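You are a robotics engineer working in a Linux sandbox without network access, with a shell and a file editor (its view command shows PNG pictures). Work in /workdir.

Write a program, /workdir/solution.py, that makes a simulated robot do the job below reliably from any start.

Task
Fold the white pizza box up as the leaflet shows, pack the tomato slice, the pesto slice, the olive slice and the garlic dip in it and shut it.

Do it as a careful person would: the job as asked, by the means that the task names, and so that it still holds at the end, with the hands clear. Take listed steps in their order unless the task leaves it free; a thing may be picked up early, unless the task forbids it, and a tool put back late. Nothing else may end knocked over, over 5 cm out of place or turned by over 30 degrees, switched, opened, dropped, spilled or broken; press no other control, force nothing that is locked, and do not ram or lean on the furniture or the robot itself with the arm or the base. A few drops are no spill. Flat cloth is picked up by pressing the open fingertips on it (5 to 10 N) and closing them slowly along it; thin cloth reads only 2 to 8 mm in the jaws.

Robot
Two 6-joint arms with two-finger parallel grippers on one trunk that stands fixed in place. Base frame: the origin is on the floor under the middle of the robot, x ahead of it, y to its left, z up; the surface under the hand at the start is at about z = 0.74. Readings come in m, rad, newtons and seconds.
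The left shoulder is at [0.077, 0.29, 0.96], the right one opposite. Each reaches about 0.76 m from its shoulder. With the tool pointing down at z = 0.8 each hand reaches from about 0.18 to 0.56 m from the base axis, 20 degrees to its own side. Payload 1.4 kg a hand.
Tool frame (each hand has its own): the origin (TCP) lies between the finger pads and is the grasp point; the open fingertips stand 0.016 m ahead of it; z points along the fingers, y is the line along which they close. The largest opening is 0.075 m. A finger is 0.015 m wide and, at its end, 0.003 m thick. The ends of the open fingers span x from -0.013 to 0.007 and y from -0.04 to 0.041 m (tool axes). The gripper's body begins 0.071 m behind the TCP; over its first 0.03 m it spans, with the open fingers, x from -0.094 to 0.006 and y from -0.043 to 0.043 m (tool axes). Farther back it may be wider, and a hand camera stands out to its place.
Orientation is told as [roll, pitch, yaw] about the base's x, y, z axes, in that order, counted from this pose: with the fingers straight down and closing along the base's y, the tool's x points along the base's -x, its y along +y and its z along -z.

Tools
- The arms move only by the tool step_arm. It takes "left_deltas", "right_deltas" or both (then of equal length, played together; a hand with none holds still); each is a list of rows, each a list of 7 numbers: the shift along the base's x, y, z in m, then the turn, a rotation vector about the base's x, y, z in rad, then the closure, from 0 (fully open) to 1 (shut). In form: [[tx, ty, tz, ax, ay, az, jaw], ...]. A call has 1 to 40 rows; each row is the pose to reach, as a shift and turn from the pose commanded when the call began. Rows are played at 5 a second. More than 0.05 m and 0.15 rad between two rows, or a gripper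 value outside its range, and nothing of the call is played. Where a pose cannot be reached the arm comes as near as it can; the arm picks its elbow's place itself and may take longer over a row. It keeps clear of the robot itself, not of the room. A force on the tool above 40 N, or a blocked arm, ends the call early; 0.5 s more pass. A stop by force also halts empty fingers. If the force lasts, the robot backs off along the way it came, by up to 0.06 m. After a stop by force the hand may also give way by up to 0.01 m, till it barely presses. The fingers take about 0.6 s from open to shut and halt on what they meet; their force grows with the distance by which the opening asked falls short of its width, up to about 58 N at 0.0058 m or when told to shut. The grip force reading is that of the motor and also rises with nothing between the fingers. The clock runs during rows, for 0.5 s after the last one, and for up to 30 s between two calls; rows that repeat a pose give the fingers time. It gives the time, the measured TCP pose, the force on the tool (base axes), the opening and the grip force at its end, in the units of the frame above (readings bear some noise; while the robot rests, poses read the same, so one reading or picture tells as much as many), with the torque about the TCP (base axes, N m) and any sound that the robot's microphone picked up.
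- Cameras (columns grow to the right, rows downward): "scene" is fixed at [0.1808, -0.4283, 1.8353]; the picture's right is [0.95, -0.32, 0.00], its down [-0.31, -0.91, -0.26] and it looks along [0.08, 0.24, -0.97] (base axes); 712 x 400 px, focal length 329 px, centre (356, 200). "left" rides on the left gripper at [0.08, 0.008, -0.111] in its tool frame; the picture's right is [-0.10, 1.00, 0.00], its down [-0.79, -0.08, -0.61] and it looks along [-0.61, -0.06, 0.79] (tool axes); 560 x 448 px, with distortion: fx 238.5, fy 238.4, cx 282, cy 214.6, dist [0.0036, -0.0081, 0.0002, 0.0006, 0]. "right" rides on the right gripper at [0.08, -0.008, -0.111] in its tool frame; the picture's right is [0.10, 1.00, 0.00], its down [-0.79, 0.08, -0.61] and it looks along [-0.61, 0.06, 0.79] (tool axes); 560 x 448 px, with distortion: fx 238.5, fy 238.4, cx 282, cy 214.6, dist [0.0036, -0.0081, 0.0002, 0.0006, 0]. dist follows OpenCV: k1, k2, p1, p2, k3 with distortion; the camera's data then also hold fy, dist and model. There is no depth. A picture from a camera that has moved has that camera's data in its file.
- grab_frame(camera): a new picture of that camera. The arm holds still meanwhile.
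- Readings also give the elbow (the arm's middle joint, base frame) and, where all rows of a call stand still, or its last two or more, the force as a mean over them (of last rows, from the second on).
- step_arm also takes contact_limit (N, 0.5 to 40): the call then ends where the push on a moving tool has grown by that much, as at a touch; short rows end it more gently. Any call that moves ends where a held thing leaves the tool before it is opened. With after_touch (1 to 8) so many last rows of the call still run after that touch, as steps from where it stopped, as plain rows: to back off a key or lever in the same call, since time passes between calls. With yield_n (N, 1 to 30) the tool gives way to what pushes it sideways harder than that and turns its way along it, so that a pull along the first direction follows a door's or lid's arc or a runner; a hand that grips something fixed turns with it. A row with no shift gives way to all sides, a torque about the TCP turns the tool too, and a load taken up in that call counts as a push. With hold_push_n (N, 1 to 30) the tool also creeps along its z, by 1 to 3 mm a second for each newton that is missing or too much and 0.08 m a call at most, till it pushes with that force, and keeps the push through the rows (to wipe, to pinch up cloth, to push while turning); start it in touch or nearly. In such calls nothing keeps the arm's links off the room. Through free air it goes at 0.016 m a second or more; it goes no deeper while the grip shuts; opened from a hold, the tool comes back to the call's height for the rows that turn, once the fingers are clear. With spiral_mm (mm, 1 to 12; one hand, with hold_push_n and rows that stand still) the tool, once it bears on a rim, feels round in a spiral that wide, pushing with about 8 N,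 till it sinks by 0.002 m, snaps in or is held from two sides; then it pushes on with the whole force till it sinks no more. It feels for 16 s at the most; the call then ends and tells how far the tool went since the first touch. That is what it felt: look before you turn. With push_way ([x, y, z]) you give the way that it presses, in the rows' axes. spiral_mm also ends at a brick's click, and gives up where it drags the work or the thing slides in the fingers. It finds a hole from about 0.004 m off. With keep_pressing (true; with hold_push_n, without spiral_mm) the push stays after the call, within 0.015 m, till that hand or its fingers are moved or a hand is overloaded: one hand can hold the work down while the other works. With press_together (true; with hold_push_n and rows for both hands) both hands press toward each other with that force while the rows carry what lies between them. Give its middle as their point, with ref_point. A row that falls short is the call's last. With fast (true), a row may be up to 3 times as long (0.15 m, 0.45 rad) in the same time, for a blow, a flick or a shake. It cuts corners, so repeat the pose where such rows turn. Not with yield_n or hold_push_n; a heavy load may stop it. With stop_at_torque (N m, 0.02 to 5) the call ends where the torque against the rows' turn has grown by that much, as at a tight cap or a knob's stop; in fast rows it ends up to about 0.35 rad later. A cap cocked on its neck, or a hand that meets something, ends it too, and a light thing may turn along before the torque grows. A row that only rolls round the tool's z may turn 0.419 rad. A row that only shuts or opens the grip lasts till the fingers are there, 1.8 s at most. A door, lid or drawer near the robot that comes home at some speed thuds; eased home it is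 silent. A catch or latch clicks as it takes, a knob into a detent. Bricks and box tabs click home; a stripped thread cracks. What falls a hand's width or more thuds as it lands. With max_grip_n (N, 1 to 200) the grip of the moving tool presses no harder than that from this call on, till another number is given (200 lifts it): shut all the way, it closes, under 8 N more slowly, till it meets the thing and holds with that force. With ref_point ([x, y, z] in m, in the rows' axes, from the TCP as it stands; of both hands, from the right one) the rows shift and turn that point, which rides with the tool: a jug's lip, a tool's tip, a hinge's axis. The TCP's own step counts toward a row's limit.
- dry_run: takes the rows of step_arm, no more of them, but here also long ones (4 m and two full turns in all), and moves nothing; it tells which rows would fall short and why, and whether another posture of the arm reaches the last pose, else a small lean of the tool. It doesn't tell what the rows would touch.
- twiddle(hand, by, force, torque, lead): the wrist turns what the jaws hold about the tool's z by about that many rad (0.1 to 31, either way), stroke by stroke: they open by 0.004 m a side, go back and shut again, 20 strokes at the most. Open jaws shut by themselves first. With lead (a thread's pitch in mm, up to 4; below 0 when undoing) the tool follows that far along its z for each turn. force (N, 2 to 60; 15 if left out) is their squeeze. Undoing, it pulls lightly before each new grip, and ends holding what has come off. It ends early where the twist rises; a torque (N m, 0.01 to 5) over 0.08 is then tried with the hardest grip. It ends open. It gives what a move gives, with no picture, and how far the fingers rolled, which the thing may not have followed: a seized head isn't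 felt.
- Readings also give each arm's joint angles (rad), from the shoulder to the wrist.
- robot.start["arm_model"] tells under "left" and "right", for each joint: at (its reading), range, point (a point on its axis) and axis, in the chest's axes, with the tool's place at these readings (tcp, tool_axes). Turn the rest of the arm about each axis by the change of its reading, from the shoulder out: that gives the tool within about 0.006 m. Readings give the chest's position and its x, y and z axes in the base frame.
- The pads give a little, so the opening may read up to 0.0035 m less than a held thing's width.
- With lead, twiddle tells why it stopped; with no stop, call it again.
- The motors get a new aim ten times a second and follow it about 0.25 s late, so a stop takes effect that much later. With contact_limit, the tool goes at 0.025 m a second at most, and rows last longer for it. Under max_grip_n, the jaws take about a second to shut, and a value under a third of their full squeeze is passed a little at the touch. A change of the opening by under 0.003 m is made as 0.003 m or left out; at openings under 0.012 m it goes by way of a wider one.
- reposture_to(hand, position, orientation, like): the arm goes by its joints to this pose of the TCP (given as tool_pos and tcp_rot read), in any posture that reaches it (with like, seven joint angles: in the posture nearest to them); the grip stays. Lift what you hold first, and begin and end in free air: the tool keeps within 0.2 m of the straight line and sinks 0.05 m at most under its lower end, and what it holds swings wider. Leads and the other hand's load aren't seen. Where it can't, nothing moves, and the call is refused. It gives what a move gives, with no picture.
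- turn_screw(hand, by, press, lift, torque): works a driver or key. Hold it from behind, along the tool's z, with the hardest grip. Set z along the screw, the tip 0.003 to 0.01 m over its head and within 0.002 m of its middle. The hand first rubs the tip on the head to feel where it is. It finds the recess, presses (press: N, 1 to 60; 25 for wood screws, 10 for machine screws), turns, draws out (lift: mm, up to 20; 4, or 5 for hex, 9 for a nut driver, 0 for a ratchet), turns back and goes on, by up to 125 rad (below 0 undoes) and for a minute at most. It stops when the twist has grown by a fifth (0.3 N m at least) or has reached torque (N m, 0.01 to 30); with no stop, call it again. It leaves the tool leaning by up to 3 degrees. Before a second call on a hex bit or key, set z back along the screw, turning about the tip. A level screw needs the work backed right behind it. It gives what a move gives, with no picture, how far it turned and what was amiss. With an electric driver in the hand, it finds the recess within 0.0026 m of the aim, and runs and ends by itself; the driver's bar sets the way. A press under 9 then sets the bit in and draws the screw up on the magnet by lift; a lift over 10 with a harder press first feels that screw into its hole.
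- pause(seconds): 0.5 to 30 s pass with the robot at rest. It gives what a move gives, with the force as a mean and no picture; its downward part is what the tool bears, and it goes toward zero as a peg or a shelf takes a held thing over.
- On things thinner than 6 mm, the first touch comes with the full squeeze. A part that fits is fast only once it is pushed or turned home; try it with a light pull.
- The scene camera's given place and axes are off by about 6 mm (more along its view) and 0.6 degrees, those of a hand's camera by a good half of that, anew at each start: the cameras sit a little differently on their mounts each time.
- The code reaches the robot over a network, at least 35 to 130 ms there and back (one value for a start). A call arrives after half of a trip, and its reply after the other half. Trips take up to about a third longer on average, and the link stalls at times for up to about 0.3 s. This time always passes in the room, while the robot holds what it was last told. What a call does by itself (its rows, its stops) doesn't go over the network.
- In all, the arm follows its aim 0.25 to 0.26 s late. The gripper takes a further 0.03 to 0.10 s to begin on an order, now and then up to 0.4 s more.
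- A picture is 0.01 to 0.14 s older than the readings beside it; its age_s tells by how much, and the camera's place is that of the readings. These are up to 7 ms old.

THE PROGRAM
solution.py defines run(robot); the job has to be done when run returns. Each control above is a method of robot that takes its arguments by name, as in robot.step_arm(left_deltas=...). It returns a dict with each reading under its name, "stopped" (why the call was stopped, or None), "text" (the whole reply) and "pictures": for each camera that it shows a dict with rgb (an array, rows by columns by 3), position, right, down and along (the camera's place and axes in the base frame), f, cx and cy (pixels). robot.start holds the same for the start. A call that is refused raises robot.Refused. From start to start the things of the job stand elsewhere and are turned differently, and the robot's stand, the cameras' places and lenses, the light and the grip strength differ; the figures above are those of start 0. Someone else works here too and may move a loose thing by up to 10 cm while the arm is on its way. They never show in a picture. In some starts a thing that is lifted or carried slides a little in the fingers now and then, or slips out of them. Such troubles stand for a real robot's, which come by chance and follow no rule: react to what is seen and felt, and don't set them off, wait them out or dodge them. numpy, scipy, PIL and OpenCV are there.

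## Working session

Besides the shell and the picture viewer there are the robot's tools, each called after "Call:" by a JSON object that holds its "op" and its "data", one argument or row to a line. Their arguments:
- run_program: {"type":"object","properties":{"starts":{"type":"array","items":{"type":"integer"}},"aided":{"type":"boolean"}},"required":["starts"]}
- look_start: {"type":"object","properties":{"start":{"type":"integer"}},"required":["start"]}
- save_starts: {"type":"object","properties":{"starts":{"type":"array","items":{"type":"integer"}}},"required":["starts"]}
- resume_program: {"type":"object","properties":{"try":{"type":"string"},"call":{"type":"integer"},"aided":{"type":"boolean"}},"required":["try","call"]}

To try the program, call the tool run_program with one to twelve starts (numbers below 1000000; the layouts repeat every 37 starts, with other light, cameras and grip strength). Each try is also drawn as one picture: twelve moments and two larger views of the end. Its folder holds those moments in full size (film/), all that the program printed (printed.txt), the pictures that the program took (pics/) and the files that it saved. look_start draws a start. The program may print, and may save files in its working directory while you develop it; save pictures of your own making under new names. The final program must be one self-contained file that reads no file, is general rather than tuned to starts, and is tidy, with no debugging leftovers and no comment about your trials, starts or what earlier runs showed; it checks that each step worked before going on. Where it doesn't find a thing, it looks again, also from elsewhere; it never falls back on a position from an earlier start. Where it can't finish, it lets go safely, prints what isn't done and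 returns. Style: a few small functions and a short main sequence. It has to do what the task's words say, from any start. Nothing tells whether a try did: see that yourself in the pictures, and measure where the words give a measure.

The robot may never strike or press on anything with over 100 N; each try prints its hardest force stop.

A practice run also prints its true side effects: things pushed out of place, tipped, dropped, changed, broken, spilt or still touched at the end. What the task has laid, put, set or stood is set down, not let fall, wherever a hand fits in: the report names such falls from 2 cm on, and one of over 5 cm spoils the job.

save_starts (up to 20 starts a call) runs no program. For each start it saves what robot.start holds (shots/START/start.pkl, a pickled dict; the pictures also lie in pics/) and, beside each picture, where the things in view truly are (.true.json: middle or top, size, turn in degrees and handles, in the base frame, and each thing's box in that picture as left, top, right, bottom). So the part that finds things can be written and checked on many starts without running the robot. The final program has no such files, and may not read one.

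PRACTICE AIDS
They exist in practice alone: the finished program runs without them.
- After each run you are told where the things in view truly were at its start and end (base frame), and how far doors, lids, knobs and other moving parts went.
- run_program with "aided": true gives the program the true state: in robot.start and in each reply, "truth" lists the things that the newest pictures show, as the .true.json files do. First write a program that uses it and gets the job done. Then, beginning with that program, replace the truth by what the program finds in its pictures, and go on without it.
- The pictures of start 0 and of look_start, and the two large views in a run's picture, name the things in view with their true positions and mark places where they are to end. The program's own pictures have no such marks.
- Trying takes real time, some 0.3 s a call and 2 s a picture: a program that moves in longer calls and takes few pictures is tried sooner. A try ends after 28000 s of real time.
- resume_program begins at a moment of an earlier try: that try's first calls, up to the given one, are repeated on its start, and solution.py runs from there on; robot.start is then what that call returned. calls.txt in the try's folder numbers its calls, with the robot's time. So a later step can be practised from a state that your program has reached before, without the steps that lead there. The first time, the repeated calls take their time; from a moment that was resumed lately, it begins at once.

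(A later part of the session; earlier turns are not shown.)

```bash
cd /workdir; cat src/g_two.py src/m_main.py src/y_dev.py
```

```text
# ---------------------------------------------------------------- one hand holds the box, the other folds

SHUT_TIP = np.array([(x, s * y, z) for xs, y, z in (((-6, 6), 3, TIP), ((-20, 6), 7, 0)) for x in xs for s in (1, -1)])
HEEL = np.array([-93, 0, -64.7])             # the corner of the gripper's body that lies behind the fingers
ROLL = ["front wall", "wall top", "inner wall"]


def side_of(hand):
    return 1 if hand == "left" else -1


def hold(job, hand, y, z=CARD, press=20, lean=22):
    """Presses the box onto the table with the shut fingertips, leaning away from the other hand. Gives the way out."""
    def aim(height, push, rot):
        return Aim(job.at(0, y, z + height), rot, 4, push=-push * Z)

    rot = reachable(job, hand, job.at(0, y), [facing(job.yaw, job.way(0, lean * side_of(hand)))],
                    lambda rot: [aim(0, press, rot), aim(85, 0, rot)])
    job.approach(hand, aim(85, 0, rot)._replace(gap=OPEN))
    job.arms[hand].move([aim(85, 0, rot)] * 3)
    level = land(job.arms[hand], lambda height, push: aim(height, push, rot), press)
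    note(None, f'hold {level:.1f} {job.arms[hand].miss(aim(level, press, rot)) @ turn(Z, job.yaw)}', end=' ')
    return [aim(level, press / 2, rot), aim(level + 3, 0, rot), aim(80, 0, rot)]


def sweep(job, name, spot, rot, angles, force):
    """Aims that lower the shut fingertips behind a panel and push it, at a spot on it, through these angles."""
    def aim(angle, push=0, height=0):
        origin, frame = job.panel(name, {name: angle})
        normal = frame[:, 2]
        reach = ((SHUT_TIP - (0, 0, TIP)) @ rot.T @ normal).max()
        return Aim(origin + frame @ (*spot, -CARD / 2) - reach * normal + height * Z, rot, 0, push=push * normal)

    return [aim(angles[0] - 14, height=38), aim(angles[0] - 14)] + [aim(angle, force) for angle in angles]


def fold_ear(job, hand, name, bend):
    """Sweeps an ear round its crease and holds it bent."""
    arm, spot = job.arms[hand], np.sign(PANELS[name].hinge) * (125, 137)

    def path(rot):
        return sweep(job, name, spot, rot, np.linspace(job.sight.angle(name), bend, 16), 1.5)

    rots = [facing(job.yaw - side_of(hand) * 90, job.way(x, 30 * side_of(hand))) for x in (0, 10)]
    first = path(reachable(job, hand, path(DOWN)[0].point, rots, path))[0]
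    job.approach(hand, first._replace(point=first.point + 8 * Z, gap=OPEN))
    bending = path(first.rot)
    arm.move(bending[:1] * 3 + bending[1:], speed=100, wait=9)
    note(job, f'{name} miss {arm.miss(bending[-1])}', name, PANELS[name].parent, hand=hand)
    arm.move(sweep(job, name, spot, first.rot, np.linspace(85, bend, 6), 0)[::-1], speed=100)
    job.sight.expect(name, 0.6 * bend, 8)


def fold_front_ear(job, side):
    """The right hand holds a side wall upright, the left one folds its ear in."""
    wall, ear, sign = side + " side", side + " front ear", 1 if side == "far" else -1
    for _ in range(3):
        grasp = take_wall(job, wall, [-65 * sign], [30 * sign])
        job.sight.expect(wall, 90, 2)
        fold_ear(job, "left", ear, 146)
        job.rest("left")
        let_wall_go(job, wall, grasp)
        job.sight.expect(wall, 88, 3)
        job.sight.loosen(5, 2)
        job.look("right", [ear])
        note(job, f'-> {job.sight.angle(ear):.0f}', ear, wall)
        if job.sight.angle(ear) > 76:
            return
    raise Failed(f"the {ear} does not stay in")


def fold_back_ears(job):
    """The left hand holds the floor down, the right one folds the ears in."""
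    names = [side + " back ear" for side in ("far", "near")]
    for _ in range(3):
        job.rest("right")
        leave = hold(job, "left", 35)
        for name in names:
            if job.sight.angle(name) < 76:
                fold_ear(job, "right", name, 144)
        job.arms["left"].move(leave)
        job.rest("left")
        job.sight.loosen(4, 2)
        job.look("right", names)
        note(job, f'-> {[round(job.sight.angle(name)) for name in names]}', *names)
        if min(map(job.sight.angle, names)) > 76:
            return
    raise Failed("the back ears do not stay in")


def roll_aim(job, x, tilt, wall, top, inner, radius, lean, push, spare):
    """The inner fingertip pushes on the inner wall; the outer one stands off the front wall by spare."""
    origin, frame = job.panel("inner wall", dict(zip(ROLL, (wall, top, inner))))
    point, forward = origin + frame @ (x, 156.5 + radius, -CARD / 2 - 1.5), job.way(0, 1)
    gap = np.clip(((job.at(0, 98 + 53 * cos(wall) + spare) - point) @ forward - 1.5) / cos(lean), 0, OPEN)
    force = push * frame[:, 2]
    if spare <= 0 and wall > 89:
        force = force * Z - 3 * forward
    return Aim(point, turn(forward, tilt) @ facing(job.yaw, lean * forward), gap, (-3, -gap / 2 - 1.5, TIP), force)


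def roll_over(job):
    """Lifts the front wall by its free end and rolls that over the ears."""
    arm, (wall, top, inner) = job.arms["left"], map(job.sight.angle, ROLL)
    keys = [(-55, 20, 90, 25, 75, 37, 22, 7, 2), (-58, 23, 90, 30, 115, 36, 6, 7, 0), (-58, 23, 90, 55, 120, 34, 0, 0, -1)]
    if wall + top + inner < 60:
        keys = [(0, 0, wall + 8, top, inner + 5, 42, 43, 2, -30), (-20, 3, 45, top + 8, inner + 12, 38, 40, 4, -20),
                (-45, 12, 90, 20, inner + 30, 37, 30, 5, 10)] + keys
        edge, rot = 96.5 + 53 * cos(wall) + 57.5 * cos(wall + top + inner), roll_aim(job, *keys[0]).rot
        job.approach("left", Aim(job.at(0, edge + 25, 75), rot))
        scoop = [Aim(job.at(0, edge + out, z), rot, 0) for out, z in ((25, 60),) * 3 + ((22, 5), (10, 4), (-3, 5))]
    else:
        keys = [(-45, 12, 90, 22, 62, 37, 36, 6, 0)] + keys
        scoop = [Aim(job.at(-45, y, z), roll_aim(job, *keys[0]).rot, OPEN, (-3, OPEN / 2 + 1.5, TIP), job.way(0, -push))
                 for y, z, push in ((158, 75, 0), (152, 22, 0), (125, 28, 4), (108, 33, 7), (100, 33, 8))]
        job.approach("left", scoop[0])
        scoop.append(roll_aim(job, *keys[0])._replace(push=job.way(0, -6, -5)))
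    rolling = [roll_aim(job, *key) for a, b in zip(keys, keys[1:]) for key in np.linspace(a, b, 7)[1:]]
    if not (arm.move(scoop, speed=100) and arm.move(rolling, speed=70, grip=25)):
        raise Failed("the left hand is held up")


def press_tabs(job):
    """The fingers draw the inner wall over the slots; then the gripper's heel presses on it till both tabs click home."""
    arm = job.arms["left"]

    def heel(push, gap, height=0):
        aims = [Aim(job.at(55, 92.5, 58 + height), facing(job.yaw, job.way(lean, 0)), gap, HEEL, -push * Z) for lean in range(26, 18, -1)]
        return max(aims, key=lambda aim: min(arm.margin([aim._replace(push=-29 * Z), aim._replace(push=0 * Z)]), 0.03))

    for _ in range(10):
        arm.move([heel(0, 0, 4), heel(0, 0, 12)], speed=20, wait=0.6, grip=58)
        note(job, 'lift', *ROLL, hand='left', end=' ')
        for push, grip in ((8, 25), (28, 25), (28, 10), (28, 4), (31, 4)) * int(arm.gap < 10.5):
            if not arm.clicks:
                arm.move([heel(push, 0)], speed=40, wait=1, grip=grip)
        if arm.clicks:
            arm.move([heel(28, 11)], wait=1.6)
        if arm.clicks or arm.gap > 45:
            break
        wider = arm.gap + 5
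        arm.move([heel(0, wider, 12)] * 2 + [heel(0, wider, 3)], speed=60, wait=0.2)
    note(job, f'clicks {arm.clicks}', *ROLL, hand='left')
    gap, away = (25, job.at(-55, 92, 75)) if arm.clicks else (60, job.at(-55, 77, 100))
    arm.move([heel(10 * bool(arm.clicks), arm.gap + 2)] + [heel(0, gap, 5)] * 3 + [Aim(away, facing(job.yaw), gap)], speed=100)


def roll_front(job):
    """The right hand holds the floor down, the left one rolls the front wall over and locks it."""
    if sum(map(job.sight.angle, ROLL)) > 250:
        return
    job.rest("left")
    leave = hold(job, "right", -40, press=24)
    job.arms["left"].clicks = 0
    try:
        roll_over(job)
        press_tabs(job)
    except Failed:
        job.let_go("left")
    job.arms["right"].move(leave)
    locked = job.arms["left"].clicks > 0
    for name, angle in zip(ROLL, (90, 88, 92) if locked else (55, 28, 72)):
        job.sight.expect(name, angle, 2 if locked else 10)
    job.rest("left")
    job.sight.loosen(4, 2)
    job.look("right", ROLL)
    note(job, f'-> {[round(job.sight.angle(name)) for name in ROLL]}', *ROLL)
    if sum(map(job.sight.angle, ROLL)) < 250:
        raise Failed("the front wall's tabs do not lock")


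def raise_lid(job):
    """Takes the lid by its flap and swings it up together with the back wall."""
    def aim(grasp, angle, gap=0, out=0):
        held, hinge, pivot = pinch_aims("flap", grasp, job.place)(2, 0, gap, 15), job.way(-1, 0), job.at(0, -96.5, CARD / 2)
        rot = turn(hinge, min(angle * 0.8, 42)) @ held.rot
        return Aim(pivot + turn(hinge, angle) @ (held.point - pivot) - out * rot[:, 2], rot, gap, (held.at[0], 0, TIP))

    arm = job.arms["right"]
    job.rest("right")
    leave = hold(job, "left", 35)
    grasp = take_wall(job, "flap", (-20, 0, 20), later=lambda grasp: [aim(grasp, 90), aim(grasp, 45, 40, 50)])
    arm.move([aim(grasp, angle) for angle in np.linspace(0, 88, 13)], speed=120, wait=1)
    note(job, f'up {arm.miss(aim(grasp, 90))}', 'back wall', 'lid', 'flap')
    arm.move([aim(grasp, angle) for angle in np.linspace(88, 45, 6)] + [aim(grasp, 45, 40)] * 3 + [aim(grasp, 45, 40, 50)], speed=120)
    job.arms["left"].move(leave)
    for name, angle, spread in (("back wall", 25, 10), ("lid", 0, 3.9), ("flap", 80, 3.9)):
        job.sight.expect(name, angle, spread)
    job.rest("left")
    job.sight.loosen(4, 2)
    job.look("right", ["back wall", "lid"])
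    note(job, f"-> {job.sight.angle('back wall'):.0f} {job.sight.angle('lid'):.0f}", 'back wall', 'lid', 'flap')
    if job.sight.angle("back wall") < 10:
        raise Failed("the lid does not stay raised")


def lid_aim(job, wall, lid, radius, lean, off, push=1.5):
    """The shut fingertips stand off the lid's outer face, with back wall and lid at these angles."""
    origin, frame = job.panel("lid", {"back wall": wall, "lid": lid})
    return Aim(origin + frame @ (0, -149.5 - radius, -off), facing(job.yaw, job.way(-15, -lean)), 0, push=push * frame[:, 2])


def swing_path(job):
    """Aims that bring the right fingers behind the lid and push it over till it is half shut."""
    wall, lid = job.sight.angle("back wall"), job.sight.angle("lid")
    radius = 165 if lid < 20 else 125
    keys = [(wall, lid, radius, 35, 10), (90, min(lid, 45), radius, 30, 5), (90, 45, min(radius, 140), 21, 2.5)]
    return [lid_aim(job, wall, lid, out, 35, 35, 0) for out in (215, radius)] + [
        lid_aim(job, *key) for a, b in zip(keys, keys[1:]) for key in np.linspace(a, b, 9)[1:]]


def lower_lid(job, angles):
    """Pushes the lid down through these angles, a little at a time; False if it is held up."""
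    arm, aims = job.arms["right"], [lid_aim(job, 90, lid, 175 - 0.8 * lid, 21, 2.5) for lid in angles]
    return all(arm.move([aim], speed=80) and arm.miss(aim)[2] < 10 for aim in aims)


def tuck_flap(job, held, pause, gap):
    """While the lid pauses, the left fingers on the front wall rise and spread to lever the flap in; False if it jams."""
    lever = held._replace(rot=turn(job.way(1, 0), 19) @ held.rot, gap=gap, at=(0, (gap - held.gap) / 2, TIP), push=-12 * Z)
    tucked = (lower_lid(job, range(53, pause + 1, 3)) and job.arms["left"].move([lever], speed=80)
              and lower_lid(job, range(pause + 3, 81, 3)))
    note(job, f'tucked {tucked} {job.arms["right"].miss(lid_aim(job, 90, 80, 111, 21, 2.5))}', 'back wall', 'lid', 'flap', 'far wing', 'near wing')
    if not tucked:
        lower_lid(job, [45])
    job.arms["left"].move([held], speed=80)
    return tucked


def press_lid(job):
    """Presses the tucked lid home; False if the fingers find nothing to bear on."""
    arm, pushes = job.arms["right"], [lid_aim(job, 90, 90, 130, 15, 1.5, push) for push in (4, 10, 18, 5)]
    borne = all(arm.move([aim], speed=60, wait=1) and np.linalg.norm(arm.miss(aim)) < 16 for aim in pushes[:3])
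    note(job, f'push {arm.miss(pushes[2])}', 'back wall', 'lid', 'flap', 'far wing', 'near wing')
    arm.move(pushes[3:], speed=60, wait=8 * borne)
    arm.move([lid_aim(job, 90, 90, 130, 15, off, 0) for off in (1.5, 40)], speed=40, wait=3)
    return borne


def shut_lid(job):
    """The left hand holds the front wall and guides the flap in, the right one brings the lid over and presses it home."""
    arm = job.arms["right"]
    job.rest("right")
    leave, swing = hold(job, "left", 90.5, 55, press=12, lean=32), swing_path(job)
    job.travel("right", swing[0])
    tucked = arm.move(swing[1:], speed=100) and any(tuck_flap(job, leave[0], *way) for way in ((65, 8), (62, 13), (59, 4)))
    if not tucked:
        arm.move(swing[::-1], speed=100)
    job.arms["left"].move(leave)
    job.rest("left")
    shut = tucked and press_lid(job)
    for name in ("back wall", "lid"):
        job.sight.expect(name, 90 if shut else 47, 8)
    job.sight.loosen(8, 2)
    job.look("right", ["back wall", "lid"])
    note(job, f"-> {job.sight.angle('back wall'):.0f} {job.sight.angle('lid'):.0f}", 'back wall', 'lid', 'flap', 'far wing', 'near wing')
    if not shut or job.sight.angle("back wall") + job.sight.angle("lid") <= 174:
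        raise Failed("the lid does not stay shut")


# ---------------------------------------------------------------- the job

STATION = np.array([386.0, -92, 2])           # where both hands reach all round the box


def bring_box(job):
    """Slides the box to where the next fold is made."""
    if min(job.sight.angle("far side"), job.sight.angle("near side")) > 80:
        job.rest("left")
        shift(job, STATION)
    else:
        drag(job)


def do(job, step, *details):
    """Does a step; after a mishap it clears the hands, finds the box anew and tries again."""
    for tries_left in (3, 2, 1, 0):
        try:
            if step is not clear_table:
                bring_box(job)
            step(job, *details)
            save(job, step.__name__ + ''.join(str(d)[:7].replace(' ', '') for d in details[:1]))
            return
        except Failed as mishap:
            note(job, f'MISHAP {mishap}')
            if not tries_left:
                raise
            job.withdraw()
            job.sight.loosen(10, 3)
            job.look("left" if job.sight.angle("lid") > 20 else "right")           # a standing lid bars the right hand's way


def run(robot):
    job = Job(robot)
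    try:
        calibrate(job)
        do(job, clear_table)
        for side in ("far", "near"):
            do(job, crease, side + " side", 53.5, 153, 82)
        do(job, crease, "wall top", 57.5, 128, 11)
        for side in ("far", "near"):
            do(job, fold_front_ear, side)
        do(job, roll_front)
        do(job, fold_back_ears)
        do(job, crease, "flap", 45, 128, 78)
        for side in ("far", "near"):
            do(job, crease, side + " wing", 45, 145, 86.5)
        do(job, raise_lid)
        do(job, pack_all)
        do(job, shut_lid)
    except Failed as trouble:
        print("Not finished:", trouble)
    job.withdraw()


import pickle, os, time, traceback
np.set_printoptions(precision=1, suppress=True, linewidth=170)
TRUE = {n: n.replace('far', 'left').replace('near', 'right').replace('wing', 'lid wing').replace('flap', 'lid flap') for n in NAMES}
class Spy:
    def __init__(s, robot): s.r, s.start, s.Refused, s.T, s.n, s.last = robot, robot.start, robot.Refused, {}, 0, robot.start; s.upd(robot.start)
    def upd(s, r):
        s.T.update({t['name'].replace('white pizza box ', ''): t for t in r.get('truth') or []})
        s.fresh = {t['name'].replace('white pizza box ', '') for t in r.get('truth') or []}
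        if 'left_tool_pos' in r: s.last = r
    def __getattr__(s, k):
        def call(**kw):
            r = getattr(s.r, k)(**kw); s.n += 1; s.upd(r)
            extra = [l[:150] for l in r['text'].split('\n') if k != 'grab_frame' and not l.startswith(('left_', 'right_', 'chest', 'time', 'stopped', 'stops so far')) and 'allow a turn' not in l and l.strip()]
            if r.get('stopped') or extra: print('[!', s.n, (r.get('stopped') or '').split(';')[0].split('(the read')[0].replace('stopped in row', '').replace('the held thing left the tool', 'LEFT')[:90], *extra, end='] ')
            return r
        return call
    def pick(s, n): return int(abs(s.start['left_tool_pos'][0]) * 1e4 + 0.5) % n
    def place(s):
        b = s.T.get('white pizza box')
        return np.array([b['centre'][0] * 1000, b['centre'][1] * 1000, b['yaw'] % 360 - 180]) if b else np.zeros(3)
    def food(s, n, box=False):
        t = s.T.get(n)
        if not t: return np.zeros(3)
        c = np.array(t['centre']) * 1000; b = s.place()
        if box: return np.r_[turn(Z, -b[2]) @ (c - (b[0], b[1], 740)), (t['yaw'] - b[2] + 90) % 180 - 90, t.get('tilt', 0)].round().astype(int)
        return np.array([c[0], c[1], t['yaw'] % 180])
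    def angle(s, n): return s.T[TRUE[n]]['now'] if TRUE[n] in s.fresh and n != 'floor' else np.nan
    def angles(s): return {n: round(s.angle(n)) for n in NAMES if abs(s.angle(n)) > 2}
def note(job, text, *names, hand='right', end='\n'):
    if text.startswith('MISHAP'):
        job.mishaps = getattr(job, 'mishaps', 0) + 1
        if job.mishaps > 3: print(text); print('=' * 2600); raise SystemExit
    if job is None: return print(text, end=end)
    s = job.robot; r = s.last
    print(text, '|', *['%.0f' % s.angle(n) for n in names], 'g%.0f/%.0f' % (r[hand + '_finger_gap'] * 1000, r[hand + '_grip_force']), 'F%d,%d,%d' % tuple(np.round(r[hand + '_force'])), 'box%d,%d,%d' % tuple(s.place().round(0)), s.T.get('white pizza box', {}).get('tilt') or '')
_fit = Sight.fit
def fit(self, name, picture, **kw):
    before = (self.state.copy(), self.cover.copy()); self.met = np.zeros(1); ok = _fit(self, name, picture, **kw); s = self.robot
    true = np.array([s.angle(k) for k in NAMES]); err = self.state[ANGLES] - true
    pickle.dump((name, picture, before, self.mount, s.place(), true), open('fit_%03d.pkl' % s.n, 'wb'))
    if not ok or np.nanmax(np.r_[0, abs(err)]) > 9.5: print('{see', s.n, name[0], '%d/%d' % (self.met.sum(), len(self.met)), self.state[PLACE] - s.place(), *['%s %.0f%+.0f' % (k, t, e) for k, t, e in zip(NAMES, true.tolist(), err.tolist()) if abs(e) > 9.5], end='} ')
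    return ok
Sight.fit = fit
T0 = time.time()
def save(job, tag):
    print('== %s call %d t %.0f' % (tag, job.robot.n, job.robot.last['time']))
    pickle.dump(dict(state=job.sight.state, cover=job.sight.cover, mount=job.sight.mount, lens=job.sight.lens, n=job.robot.n, extra={k: v for k, v in job.__dict__.items() if k not in ('robot', 'sight', 'arms', 'look')},
                     arms={h: (a.ordered, a.ordered_gap, {k: v for k, v in a.reply.items() if k != 'pictures'}) for h, a in job.arms.items()}), open('ck_%s.pkl' % tag, 'wb'))
def load(robot, path):
    c = pickle.load(open('/workdir/runs/' + path + '.pkl', 'rb')); job = Job.__new__(Job); job.robot = Spy(robot); job.sight = Sight(job.robot); job.robot.n = c['n']
    job.sight.state[:], job.sight.cover, job.sight.mount = c['state'], c['cover'], c['mount']; job.sight.lens = c['lens']; job.arms = {}; job.foods = {}; job.packed = set(); job.__dict__.update(c['extra'])
    for h in HANDS:
        a = job.arms[h] = Arm.__new__(Arm); a.trim = np.zeros(3); a.clicks = 0; a.grip = 200; a.robot, a.hand, a.fault = job.robot, h, job.sight.state[FAULT[h]]; a.ordered, a.ordered_gap, a.reply = c['arms'][h]
    return job
_run = run
def run(robot):
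    _run(Spy(robot)); print('=' * 2600)
```

```bash
cd /workdir; cat src/f_fold.py src/h_food.py
```

```text
# ---------------------------------------------------------------- creasing a panel that lies on the table

def pinch_gap(anchor, length, fold, lean):
    """Opening at which the outer finger touches a panel, with the inner fingertip `anchor` inside the crease."""
    if fold - lean > 90:
        return ((anchor - 2) * sin(fold) + 1.5 + 1.5 * cos(fold)) / sin(fold - lean)
    return (anchor - 2) * cos(lean) + length * cos(fold - lean) + 1.5 * sin(fold - lean) - 1.5


def pinch_aims(name, grasp, place):
    """Gives a function that makes the aims of a pinch across a crease of the box at this place."""
    along, sense, tilt = grasp
    out = turn(Z, place[2]) @ [*PANELS[name].out, 0]
    crease = np.cross(Z, out)
    point = [*place[:2], TABLE + CARD] + turn(Z, place[2]) @ [*PANELS[name].hinge, 0] + crease * along
    upright = turn(out, tilt) @ np.array([sense * crease, sense * out, -Z]).T

    def aim(anchor, lean, gap, height=0.0, press=0.0, squeeze=0.0):
        return Aim(point - out * anchor + Z * height, turn(crease, -lean) @ upright, max(0, gap - squeeze),
                   (-6 * np.sign(upright[2, 0].round(2)), -sense * (gap / 2 + 2), TIP), -press * (Z + out * 0.25 * (squeeze > 0)))
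    return aim


def best_pinch(job, name, path, spots, tilts=range(-30, 31, 10), later=lambda grasp: []):
    """The pinch that best keeps the aims path(aim) clear of the box, and these and later(grasp) in reach."""
    def rate(grasp):
        aims = path(pinch_aims(name, grasp, job.place))
        return job.arms["right"].margin(aims + later(grasp)), job.room(aims[1:], (name, "inner wall"))

    def cost(grasp):
        margin, room = rate(grasp)
        return abs(grasp[2]) / 300 + abs(grasp[0]) / 1000 - min(margin, 0.2) - min(room, 6) / 20 + 10 * (margin < 0.02)

    return min(((along, sense, tilt) for along in spots for sense in (1, -1) for tilt in tilts), key=cost)


def land(arm, aim, press):
    """Sets the fingertips down and presses; aim(height, press) makes the aims. Gives the height at which they rest."""
    arm.move([aim(4, 0), aim(-1, 0), aim(-1, 2), aim(-1, 6)], speed=90)
    level = arm.miss(aim(0, 6))[2]
    arm.move([aim(level, share * press) for share in (0.5, 0.7, 0.85, 1)])
    return level


def nudge(job, name, length, fold, bend):
    """Holds the card down with the inner finger, and rolls the panel up with the outer one, by bend at most."""
    arm = job.arms["right"]
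    anchor, rise = min(length, 71 - length * cos(fold)), length * sin(fold)
    start, roll, press = (-2, 30, 20) if fold < 7 else (0, 38, 19) if fold < 18 else (0, 37, 18)
    steep, gap = fold > 34, pinch_gap(anchor, length, fold, start)
    wide = min(OPEN, gap + 9)
    grasp = best_pinch(job, name, lambda aim: [aim(anchor, 0, OPEN, 80), aim(anchor, start, wide, 0, press),
                                               aim(anchor, roll, 55, 0, press), aim(anchor, roll, 15 if steep else 55, 0, press)],
                       (-50, -25, 0, 25, 50) if "side" in name else (-25, 0, 20))
    job.approach("right", pinch_aims(name, grasp, job.place)(anchor, start, OPEN, rise + 20))
    aim = pinch_aims(name, grasp, job.place)
    level = land(arm, lambda height, push: aim(anchor, start, wide, height, push), press)
    if fold < 7:
        inner = np.array(aim(anchor, start, wide).at)
        start += np.degrees((arm.where(inner)[0][2] - arm.where(inner * (1, -1, 1))[0][2] - 2.6) / wide)
        arm.move([aim(anchor, start, wide, level, press)])
    arm.move([aim(anchor, start, 71 if wide > 71 else gap, level, press)]
             + [aim(anchor, start, gap, level, press, 8 if fold < 7 else 5)] * 3, grip=13)
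    note(None, f'{name} {fold:.0f} {grasp} lev {level:.1f} gap {arm.gap:.0f}/{gap:.0f}', end=' ')
    inside, path = anchor + (arm.gap - gap) * (not steep), []
    for lean in np.arange(roll, start + 1, -4)[::-1]:
        top = min(bend, lean + np.degrees(np.arcsin(min(1, (inside * sin(lean) + rise) / length))))
        gap = pinch_gap(inside, length, top, lean)
        path.append(aim(anchor, lean, gap, level, press, 8 - 3 * lean / roll if fold < 7 else 2 + 2 * lean / roll * (not steep)))
    if steep:
        top = min(bend, roll + np.degrees(np.arccos((2.3 - inside) * cos(roll) / length)))
        path += [aim(anchor, roll, width, level, press, 2) for width in np.arange(pinch_gap(inside - 2, length, top, roll), gap, 3.2)[::-1]]
    held = arm.move(path, wait=9 if steep else 5 * (fold >= 7), grip=20 if steep else 13)
    note(None, f'top {top:.0f} is {job.robot.angle(name):.0f}', end=' ')
    if held:
        arm.move([aim(anchor, lean, gap, level, push) for lean, gap, push in
                  np.linspace((roll, arm.gap + 3, press), (roll / 2, max(arm.gap + 12, 55), 6), 7)])
    point, rot = arm.where()
    arm.move([Aim(point + 5 * Z, rot, min(OPEN, arm.gap + 8)), Aim(point + 25 * Z, rot), aim(anchor, 0, OPEN, 70)])
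    return min(0.72 * top - 12, 86)


def crease(job, name, length, bend, goal):
    """Works on a crease till it stays at goal or beyond."""
    seen = "inner wall" if name == "wall top" else name
    for _ in range(14):
        fold = job.sight.angle(seen)
        if fold > goal:
            return
        job.sight.expect(seen, nudge(job, name, length, fold, bend + 5 * (fold > bend / 2)), 12)
        for other_name, panel in PANELS.items():
            if name in (other_name, panel.parent) and other_name != seen and (name != seen or job.sight.angle(seen) > 70):
                job.sight.expect(other_name, -8 if name == seen else 3, 3.9)
        job.sight.loosen(10, 3)
        job.look("right", [seen])
        note(job, f'-> {job.sight.angle(seen):.0f}', seen)
    raise Failed(f"the {name} does not stay up")


def take_wall(job, name, spots, tilts=range(-30, 31, 10), later=lambda grasp: []):
    """Shuts the right hand on an upright panel, leaning so as not to bend it inward. Gives the grasp."""
    arm = job.arms["right"]
    grasp = best_pinch(job, name, lambda aim: [aim(20, 0, 40, 75), aim(20, 0, 40, 20)], spots, tilts, later)
    job.approach("right", pinch_aims(name, grasp, job.place)(37, 0, OPEN, 70))
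    aim = pinch_aims(name, grasp, job.place)
    arm.move([aim(20, 0, 36, 60), aim(20, 0, 36, 15), aim(2, -2.5, 0, 15)], speed=120, wait=1.6, grip=50)
    if not 0.3 < arm.gap < 8:
        let_wall_go(job, name, grasp)
        raise Failed(f"the fingers missed the {name}")
    return grasp


def let_wall_go(job, name, grasp):
    aim = pinch_aims(name, grasp, job.place)
    job.arms["right"].move([aim(17, 0, 30, 15)] * 3 + [aim(17, 0, 30, 70)], speed=120)


def shift(job, goal):
    """Takes the box by its far side and slides it to goal, turning it early on the way."""
    for _ in range(4):
        if np.hypot(*(goal - job.place)[:2]) < 12 and abs(goal[2] - job.yaw) < 3.5:
            return
        grasp = take_wall(job, "far side", (-30, 0, 30),
                          later=lambda grasp: [pinch_aims("far side", grasp, goal)(20, 0, 40, height) for height in (20, 75)])
        places = job.place + (goal - job.place) * np.minimum(np.outer(np.linspace(0, 1, 7), (1, 1, 2)), 1)
        job.arms["right"].move([pinch_aims("far side", grasp, place)(2, -2.5, 0, 15.5) for place in places], speed=80, wait=0.4)
        job.sight.state[PLACE] = goal
        let_wall_go(job, "far side", grasp)
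        job.sight.loosen(6, 3)
        job.look("right", ["far side"])
        note(job, f'shifted {job.place}')
    raise Failed("the box does not come to its place")


def drag(job):
    """Slides the blank under two fingertips to where the right hand reaches round both its sides."""
    arm = job.arms["right"]
    for _ in range(5):
        step = np.r_[np.clip(job.place[:2], (392, -370), (402, -160)) - job.place[:2], 0]
        if abs(step[0]) < 24 and abs(step[1]) < 45:
            return
        spot = job.at(0, 0, CARD)

        def aim(rot, share, height, press=0):
            return Aim(spot + share * step + height * Z, rot, push=press * (0.55 * (share > 0) * unit(step) - Z))

        rot = reachable(job, "right", spot, [facing(bearing("right", spot))], lambda rot: [aim(rot, 0, 70), aim(rot, 0, 0, 14)])
        job.approach("right", aim(rot, 0, 70))
        level = land(arm, lambda height, press: aim(rot, 0, height, press), 14)
        arm.move([aim(rot, share, level, 14) for share in np.linspace(0.1, 1, 6)], speed=60, wait=0.2)
        arm.move([aim(rot, 1, 2), aim(rot, 1, 20)], speed=60)
        job.sight.state[PLACE] += step
        job.sight.loosen(15, 4)
        job.look("right")
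        note(job, f'drag {step} level {level:.1f} {job.place}')
    raise Failed("the blank does not slide")


# ---------------------------------------------------------------- the food

# The hand leans toward its camera by tilt and to its right by roll, and grips `along` ahead of the food's middle.
Grip = namedtuple("Grip", "tilt along roll")
ANY_GRIP = [Grip(tilt, along, 0) for along in (0, -15, 15) for tilt in (15, 0, 30, 42, -15)]
PLACES = [(0, -71, 0, 0), (55.5, -28, 0, 14), (-55, -28, 0, -14), (0, 20, -24, 0)]          # in the box: X, Y, along, roll
ROW = np.array([(322, 252, -78), (400, 252, -78), (478, 252, -78), (556, 252, -78)])
WIDE = 66.3                                                                                  # of the fingers round a piece
ASIDE = 182                                                                                  # food beyond this y is out of the way


def food_points(name, place):
    """Points all over the top of a piece of food."""
    corners = outline(name)
    rim = np.vstack(np.linspace(corners, np.roll(corners, -1, 0), 1 if name == DIP else 15, endpoint=False))
    flat = np.vstack([rim * share for share in (1, 0.7, 0.4, 0.1)]) @ turn(Z, place[2])[:2, :2].T + place[:2]
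    return np.c_[flat, np.full(len(flat), TABLE + 22)]


def food_room(job, name, points):
    """Least distance of points from the pieces of food other than this one."""
    others = [food_points(*food) for food in job.foods.items() if food[0] != name]
    return cdist(np.maximum(points, (-1e4, -1e4, TABLE + 22)), np.vstack([*others, np.zeros(3)])).min()


def spot_food(job, picture, name, middle, reach, level=0):
    """Score above the least that is believed, and place of a piece of food in a picture."""
    score, place = find_food(name, job.sight.prepare("left", picture), *job.sight.camera("left", picture, job.sight.state),
                             middle, reach, level)
    return score - 0.58, place


def overhead(job, x, y):
    """A picture from the left hand, as steeply from above this place as the arm allows."""
    return job.snap("left", max(job.views("left", np.array([x, y, TABLE])), key=lambda aim: aim.point[2] - 30 * abs(aim.rot[1, 0])))


def survey(job, names):
    """Looks over the table from one place after another, till it has seen these pieces of food."""
    best = dict.fromkeys(names, 0)
    spots = [(430, 260), (430, 40), (580, 170), (280, 130), (300, 380), (500, 400), (300, -80), (540, -100)]
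    for spot in [job.foods[name][:2] for name in names if name in job.foods] + spots + list(np.add(spots, 35)):
        picture = overhead(job, *spot)
        job.sight.new_slack(1.2)
        for name in names:
            score, place = spot_food(job, picture, name, spot, 250)
            if score > best[name]:
                best[name], job.foods[name] = score, place
        if min(best.values()) > 0:
            return
    raise Failed(f"the {min(best, key=best.get)} is not to be seen")


def still_there(job, name, aim, within):
    """Looks at a piece of food from close by; False if it has to be planned for anew."""
    picture, old = job.snap("left", aim), job.foods[name]
    job.sight.new_slack(1.2)
    score, new = spot_food(job, picture, name, old, 110)
    note(None, f'{name[:3]} {score:.2f} moved {(new - old)[:2]} err {(new - job.robot.food(name))[:2]}', end=' ')
    unmoved = np.hypot(*(new - old)[:2]) < within and (name == DIP or abs(sin(new[2] - old[2])) < 0.15)
    if score < -0.25 * unmoved:
        survey(job, [name])
        return False
    job.foods[name] = new
    return unmoved


def hand_on(spot, grip, height=0.0, gap=OPEN):
    """The hand round food that lies at spot (x, y, the hand's heading), or height above it."""
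    frame, rise = turn(Z, spot[2]), 4.5 + 6 * abs(sin(grip.tilt)) + 33 * abs(sin(grip.roll))
    return Aim([*spot[:2], TABLE + rise + height] + frame @ X * (grip.along + 2 * sin(grip.tilt)),
               frame @ turn(X, grip.roll) @ turn(Y, -grip.tilt) @ DOWN, gap)


def carry_path(job, spot, goal, grip):
    """Aims that carry food level from spot to goal, no higher than the other food and the box's walls ask."""
    spots = np.linspace(spot, goal, 9)
    high = 72 + abs(grip.along) if job.sight.angle("front wall") > 45 else 35       # held off its middle, a slice may droop
    heights = np.interp(np.hypot(*(spots - job.place)[:, :2].T), (200, 250), (high, 35))
    return [hand_on(stop, grip, height, job.arms["left"].ordered_gap) for stop, height in zip(spots, heights)]


def grasps(job, name, grips):
    """The spots and grips at which the left hand can take a piece of food."""
    x, y, yaw = job.foods[name]
    headings = range(-150, 121, 30) if name == DIP else [(yaw + turned + 200) % 360 - 200 for turned in (90, -90)]
    for grip in grips:
        for heading in sorted(headings, key=lambda heading: abs(heading + 60)):
            aims = [hand_on((x, y, heading), grip, height, gap) for height, gap in ((0, WIDE), (60, OPEN))]
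            if job.arms["left"].margin(aims) > 0.06 and job.room(aims) > 8 and food_room(job, name, hand_at(aims[0])) > 3:
                yield (x, y, heading), grip


def plan_carry(job, name, grips, goals):
    """The first spot, grip and goal with which the left hand can carry a piece of food, or None."""
    return next(((spot, grip, np.array(goal, float)) for spot, grip in grasps(job, name, grips) for goal in goals
                 if job.arms["left"].margin(carry_path(job, spot, goal, grip) + [hand_on(goal, grip)]) > 0.04), None)


def carry(arm, aims, speed):
    """Moves the hand with its fingers as they are; False if it is stopped or holds nothing."""
    aims = [aim._replace(gap=arm.ordered_gap) for aim in aims]
    return arm.squeeze > 0.7 and arm.move(aims, speed=speed, wait=0.2) and arm.squeeze > 0.7


def fetch(job, name, spot, grip, goal):
    """Takes a piece of food and brings it over goal; False if it has moved or is not held any more."""
    arm = job.arms["left"]
    for height, within in ((60, 15), (HEIGHT[name] + 5, 7)):
        if not still_there(job, name, hand_on(spot, grip, height), within):
            return False
        x, y, yaw = job.foods[name]
        spot = x, y, spot[2] + (name != DIP) * ((yaw - spot[2]) % 180 - 90)
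    arm.move([hand_on(spot, grip, height, WIDE) for height in (HEIGHT[name] + 3, 0)], speed=60, wait=0.2)
    arm.move([hand_on(spot, grip, 0, 0)], wait=2.4, grip=7 if name == DIP else 4.6)
    note(None, f'{tuple(grip)} gap {arm.gap:.1f}/{arm.squeeze:.1f}')
    arm.keep_gap(ease=name != DIP and arm.gap < 40.2 and arm.squeeze > 5.5)
    if 30 < arm.gap < 55 and carry(arm, carry_path(job, spot, goal, grip), 150):
        return True
    back_off(job)
    survey(job, [name])
    return False


def back_off(job):
    """Opens the left hand where it is, and lifts it clear of the food and the walls."""
    point, rot = job.arms["left"].where()
    job.arms["left"].move([Aim(point, rot, 58)] * 3 + [Aim(np.r_[point[:2], max(point[2], TABLE + 75)], rot, 58)], speed=90)


def set_down(job, name, goal, grip, level=0):
    """Lowers the food onto goal, without pressing it down; beside a wall it comes in slanting, from the middle of the box."""
    arm = job.arms["left"]
    entry = goal + job.way(-0.4 * grip.roll, 0.8 * abs(grip.roll))
    way = [(entry, level + 60), (goal, level + 24)] if level else [(goal, 30)]
    if (carry(arm, [hand_on(spot, grip, height) for spot, height in [*way, (goal, level + 14)]], 90)
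            and carry(arm, [hand_on(goal, grip, level + 3)], 40)):
        note(None, f'down {arm.gap:.1f}/{arm.squeeze:.1f}', end=' ')
        arm.move([hand_on(goal, grip, level + 3, 58)] * 4 + [hand_on(goal, grip, level + 25, 58)], speed=50)
        arm.move([carry_path(job, goal, goal, grip)[0]], speed=120)
    else:
        back_off(job)
    job.foods[name] = np.add(goal, (0, 0, 90))


def slide_path(job, name, pull, rot, level=0):
    """Aims that draw a piece of food along by pull, under a light press of the fingertips."""
    lengthwise = (name != DIP) * (unit(pull) @ turn(Z, job.foods[name][2]) @ Y) ** 4
    spot = np.r_[job.foods[name][:2], TABLE + level + HEIGHT[name]] + (8 + 17 * lengthwise) * unit(pull)
    return [Aim(spot + share * pull + height * Z, rot, 12, (4, 0, TIP), push * (0.3 * share * unit(pull) - Z)) for share, height, push in
            ((0, 55, 0), (0, 10, 0), (0, 0, 0), (0, 0, 3), (0, 0, 3), (1, 0, 3), (1, 0, 3), (1, 2, 0), (1, 55, 0))]


def draw_in(job, name):
    """Slides a piece of food that no grip reaches toward the middle of the table."""
    middle = np.r_[job.foods[name][:2], TABLE]
    pulls = [turn(Z, swing) @ unit((400, 200, TABLE) - middle) * length for length in (70, 40) for swing in (0, 35, -35, 70, -70)]
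    pull = max(pulls, key=lambda pull: min(food_room(job, name, food_points(name, job.foods[name]) + pull), 25))
    leans = [turn(Z, way) @ X * lean for lean in (10, 22, 34, 44) for way in range(0, 360, 30)]
    ways = [(hand, slide_path(job, name, pull, facing(bearing(hand, middle) + swing, lean)))
            for hand in HANDS for lean in leans for swing in (0, 60, -60)]
    hand, path = max(ways, key=lambda way: min(job.arms[way[0]].margin(way[1][::2]), job.room(way[1][2:6:3]) / 100, 0.08))
    job.rest(other(hand))
    job.travel(hand, path[0])
    job.arms[hand].move(path[1:], speed=50)
    note(job, f'slid {pull} {job.robot.food(name) - job.foods[name]}', hand=hand)
    job.rest("right")
    survey(job, [name])


def park(job, names):
    """One step toward getting these pieces into the row beside the work, where they are easy to take."""
    if not any(any(grasps(job, name, ANY_GRIP)) for name in names):
        return draw_in(job, names[0])
    untidy = [name for name, place in job.foods.items() if place[1] > ASIDE and cdist([place[:2]], ROW[:, :2]).min() > 9]
    anywhere = [(x, y, heading) for y in (250, 290, 330) for heading in (-80, 0) for x in range(320, 580, 20)]
    for pieces, places in ((names, ROW), (untidy, ROW), (names, anywhere), (untidy, anywhere[::-1])):
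        for name in pieces:
            goals = [goal for goal in places if food_room(job, name, food_points(name, np.add(goal, (0, 0, 90)))) > 20]
            plan = plan_carry(job, name, ANY_GRIP, goals)
            if plan:
                return fetch(job, name, *plan) and set_down(job, name, plan[2], plan[1])
    draw_in(job, (untidy + names)[0])


def clear_table(job):
    survey(job, FOODS)
    for _ in range(16):
        stray = [name for name in FOODS if food_points(name, job.foods[name])[:, 1].min() < ASIDE]
        if not stray:
            return job.rest("left")
        park(job, sorted(stray, key=lambda name: -job.foods[name][1]))
    raise Failed("the food is still in the way")


def lies_in_place(job, name, x, y):
    """Looks whether a piece of food lies in the box, and slides it onto its place there if it is off."""
    for _ in range(3):
        picture = overhead(job, *job.at(x, y)[:2])
        job.sight.fit("left", [picture])
        score, job.foods[name] = spot_food(job, picture, name, job.at(x, y), 45, CARD)
        if score < -0.05:
            job.foods[name] = job.at(x, y)
            survey(job, [name])
        pull = np.r_[job.at(x, y)[:2] - job.foods[name][:2], 0]
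        note(None, f'  in box {score:.2f} pull {(pull @ turn(Z, job.yaw))[:2]} true {job.robot.food(name, True)}')
        if np.hypot(*(job.foods[name] - job.place)[:2]) > 110:
            return False
        if abs(pull @ job.way(1, 0)) < 3.8 and abs(pull @ job.way(0, 1)) < 6:
            break
        path = slide_path(job, name, pull, facing(job.yaw - 90, job.way(-x / 4, 28)), CARD)
        job.travel("left", path[0])
        job.arms["left"].move(path[1:], speed=30)
    return True


def pack(job, name, x, y, along, roll):
    """Sets a piece of food down at its place in the box."""
    def goal():
        return np.r_[job.at(x - roll / 10, y - along / 8)[:2], job.yaw - 90]

    for _ in range(8):
        plan = plan_carry(job, name, [Grip(tilt, along, 0) for tilt in (30, 25, 34)], [goal()])
        if not plan:
            park(job, [name])
        elif fetch(job, name, *plan):
            spot, grip, over = plan
            job.sight.load = food_points(name, over + (0, 0, 90)) + (68 + abs(along)) * Z
            try:
                job.approach("left", carry_path(job, over, over, grip)[0])
            except Failed:
                job.arms["left"].move(carry_path(job, over, spot, grip), speed=150)
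                set_down(job, name, spot, grip)
                raise
            finally:
                job.sight.load = None
            set_down(job, name, goal(), grip._replace(roll=roll), CARD)
            if lies_in_place(job, name, x, y):
                return
    raise Failed(f"the {name} is not packed")


def pack_all(job):
    """Packs the pieces one after another; those that were packed before a mishap are looked at anew."""
    job.rest("right")
    for name, place in zip([DIP, *SLICES], PLACES):
        if name not in job.packed or not lies_in_place(job, name, *place[:2]):
            pack(job, name, *place)
            job.packed.add(name)
            save(job, 'pack' + name[:6])
```

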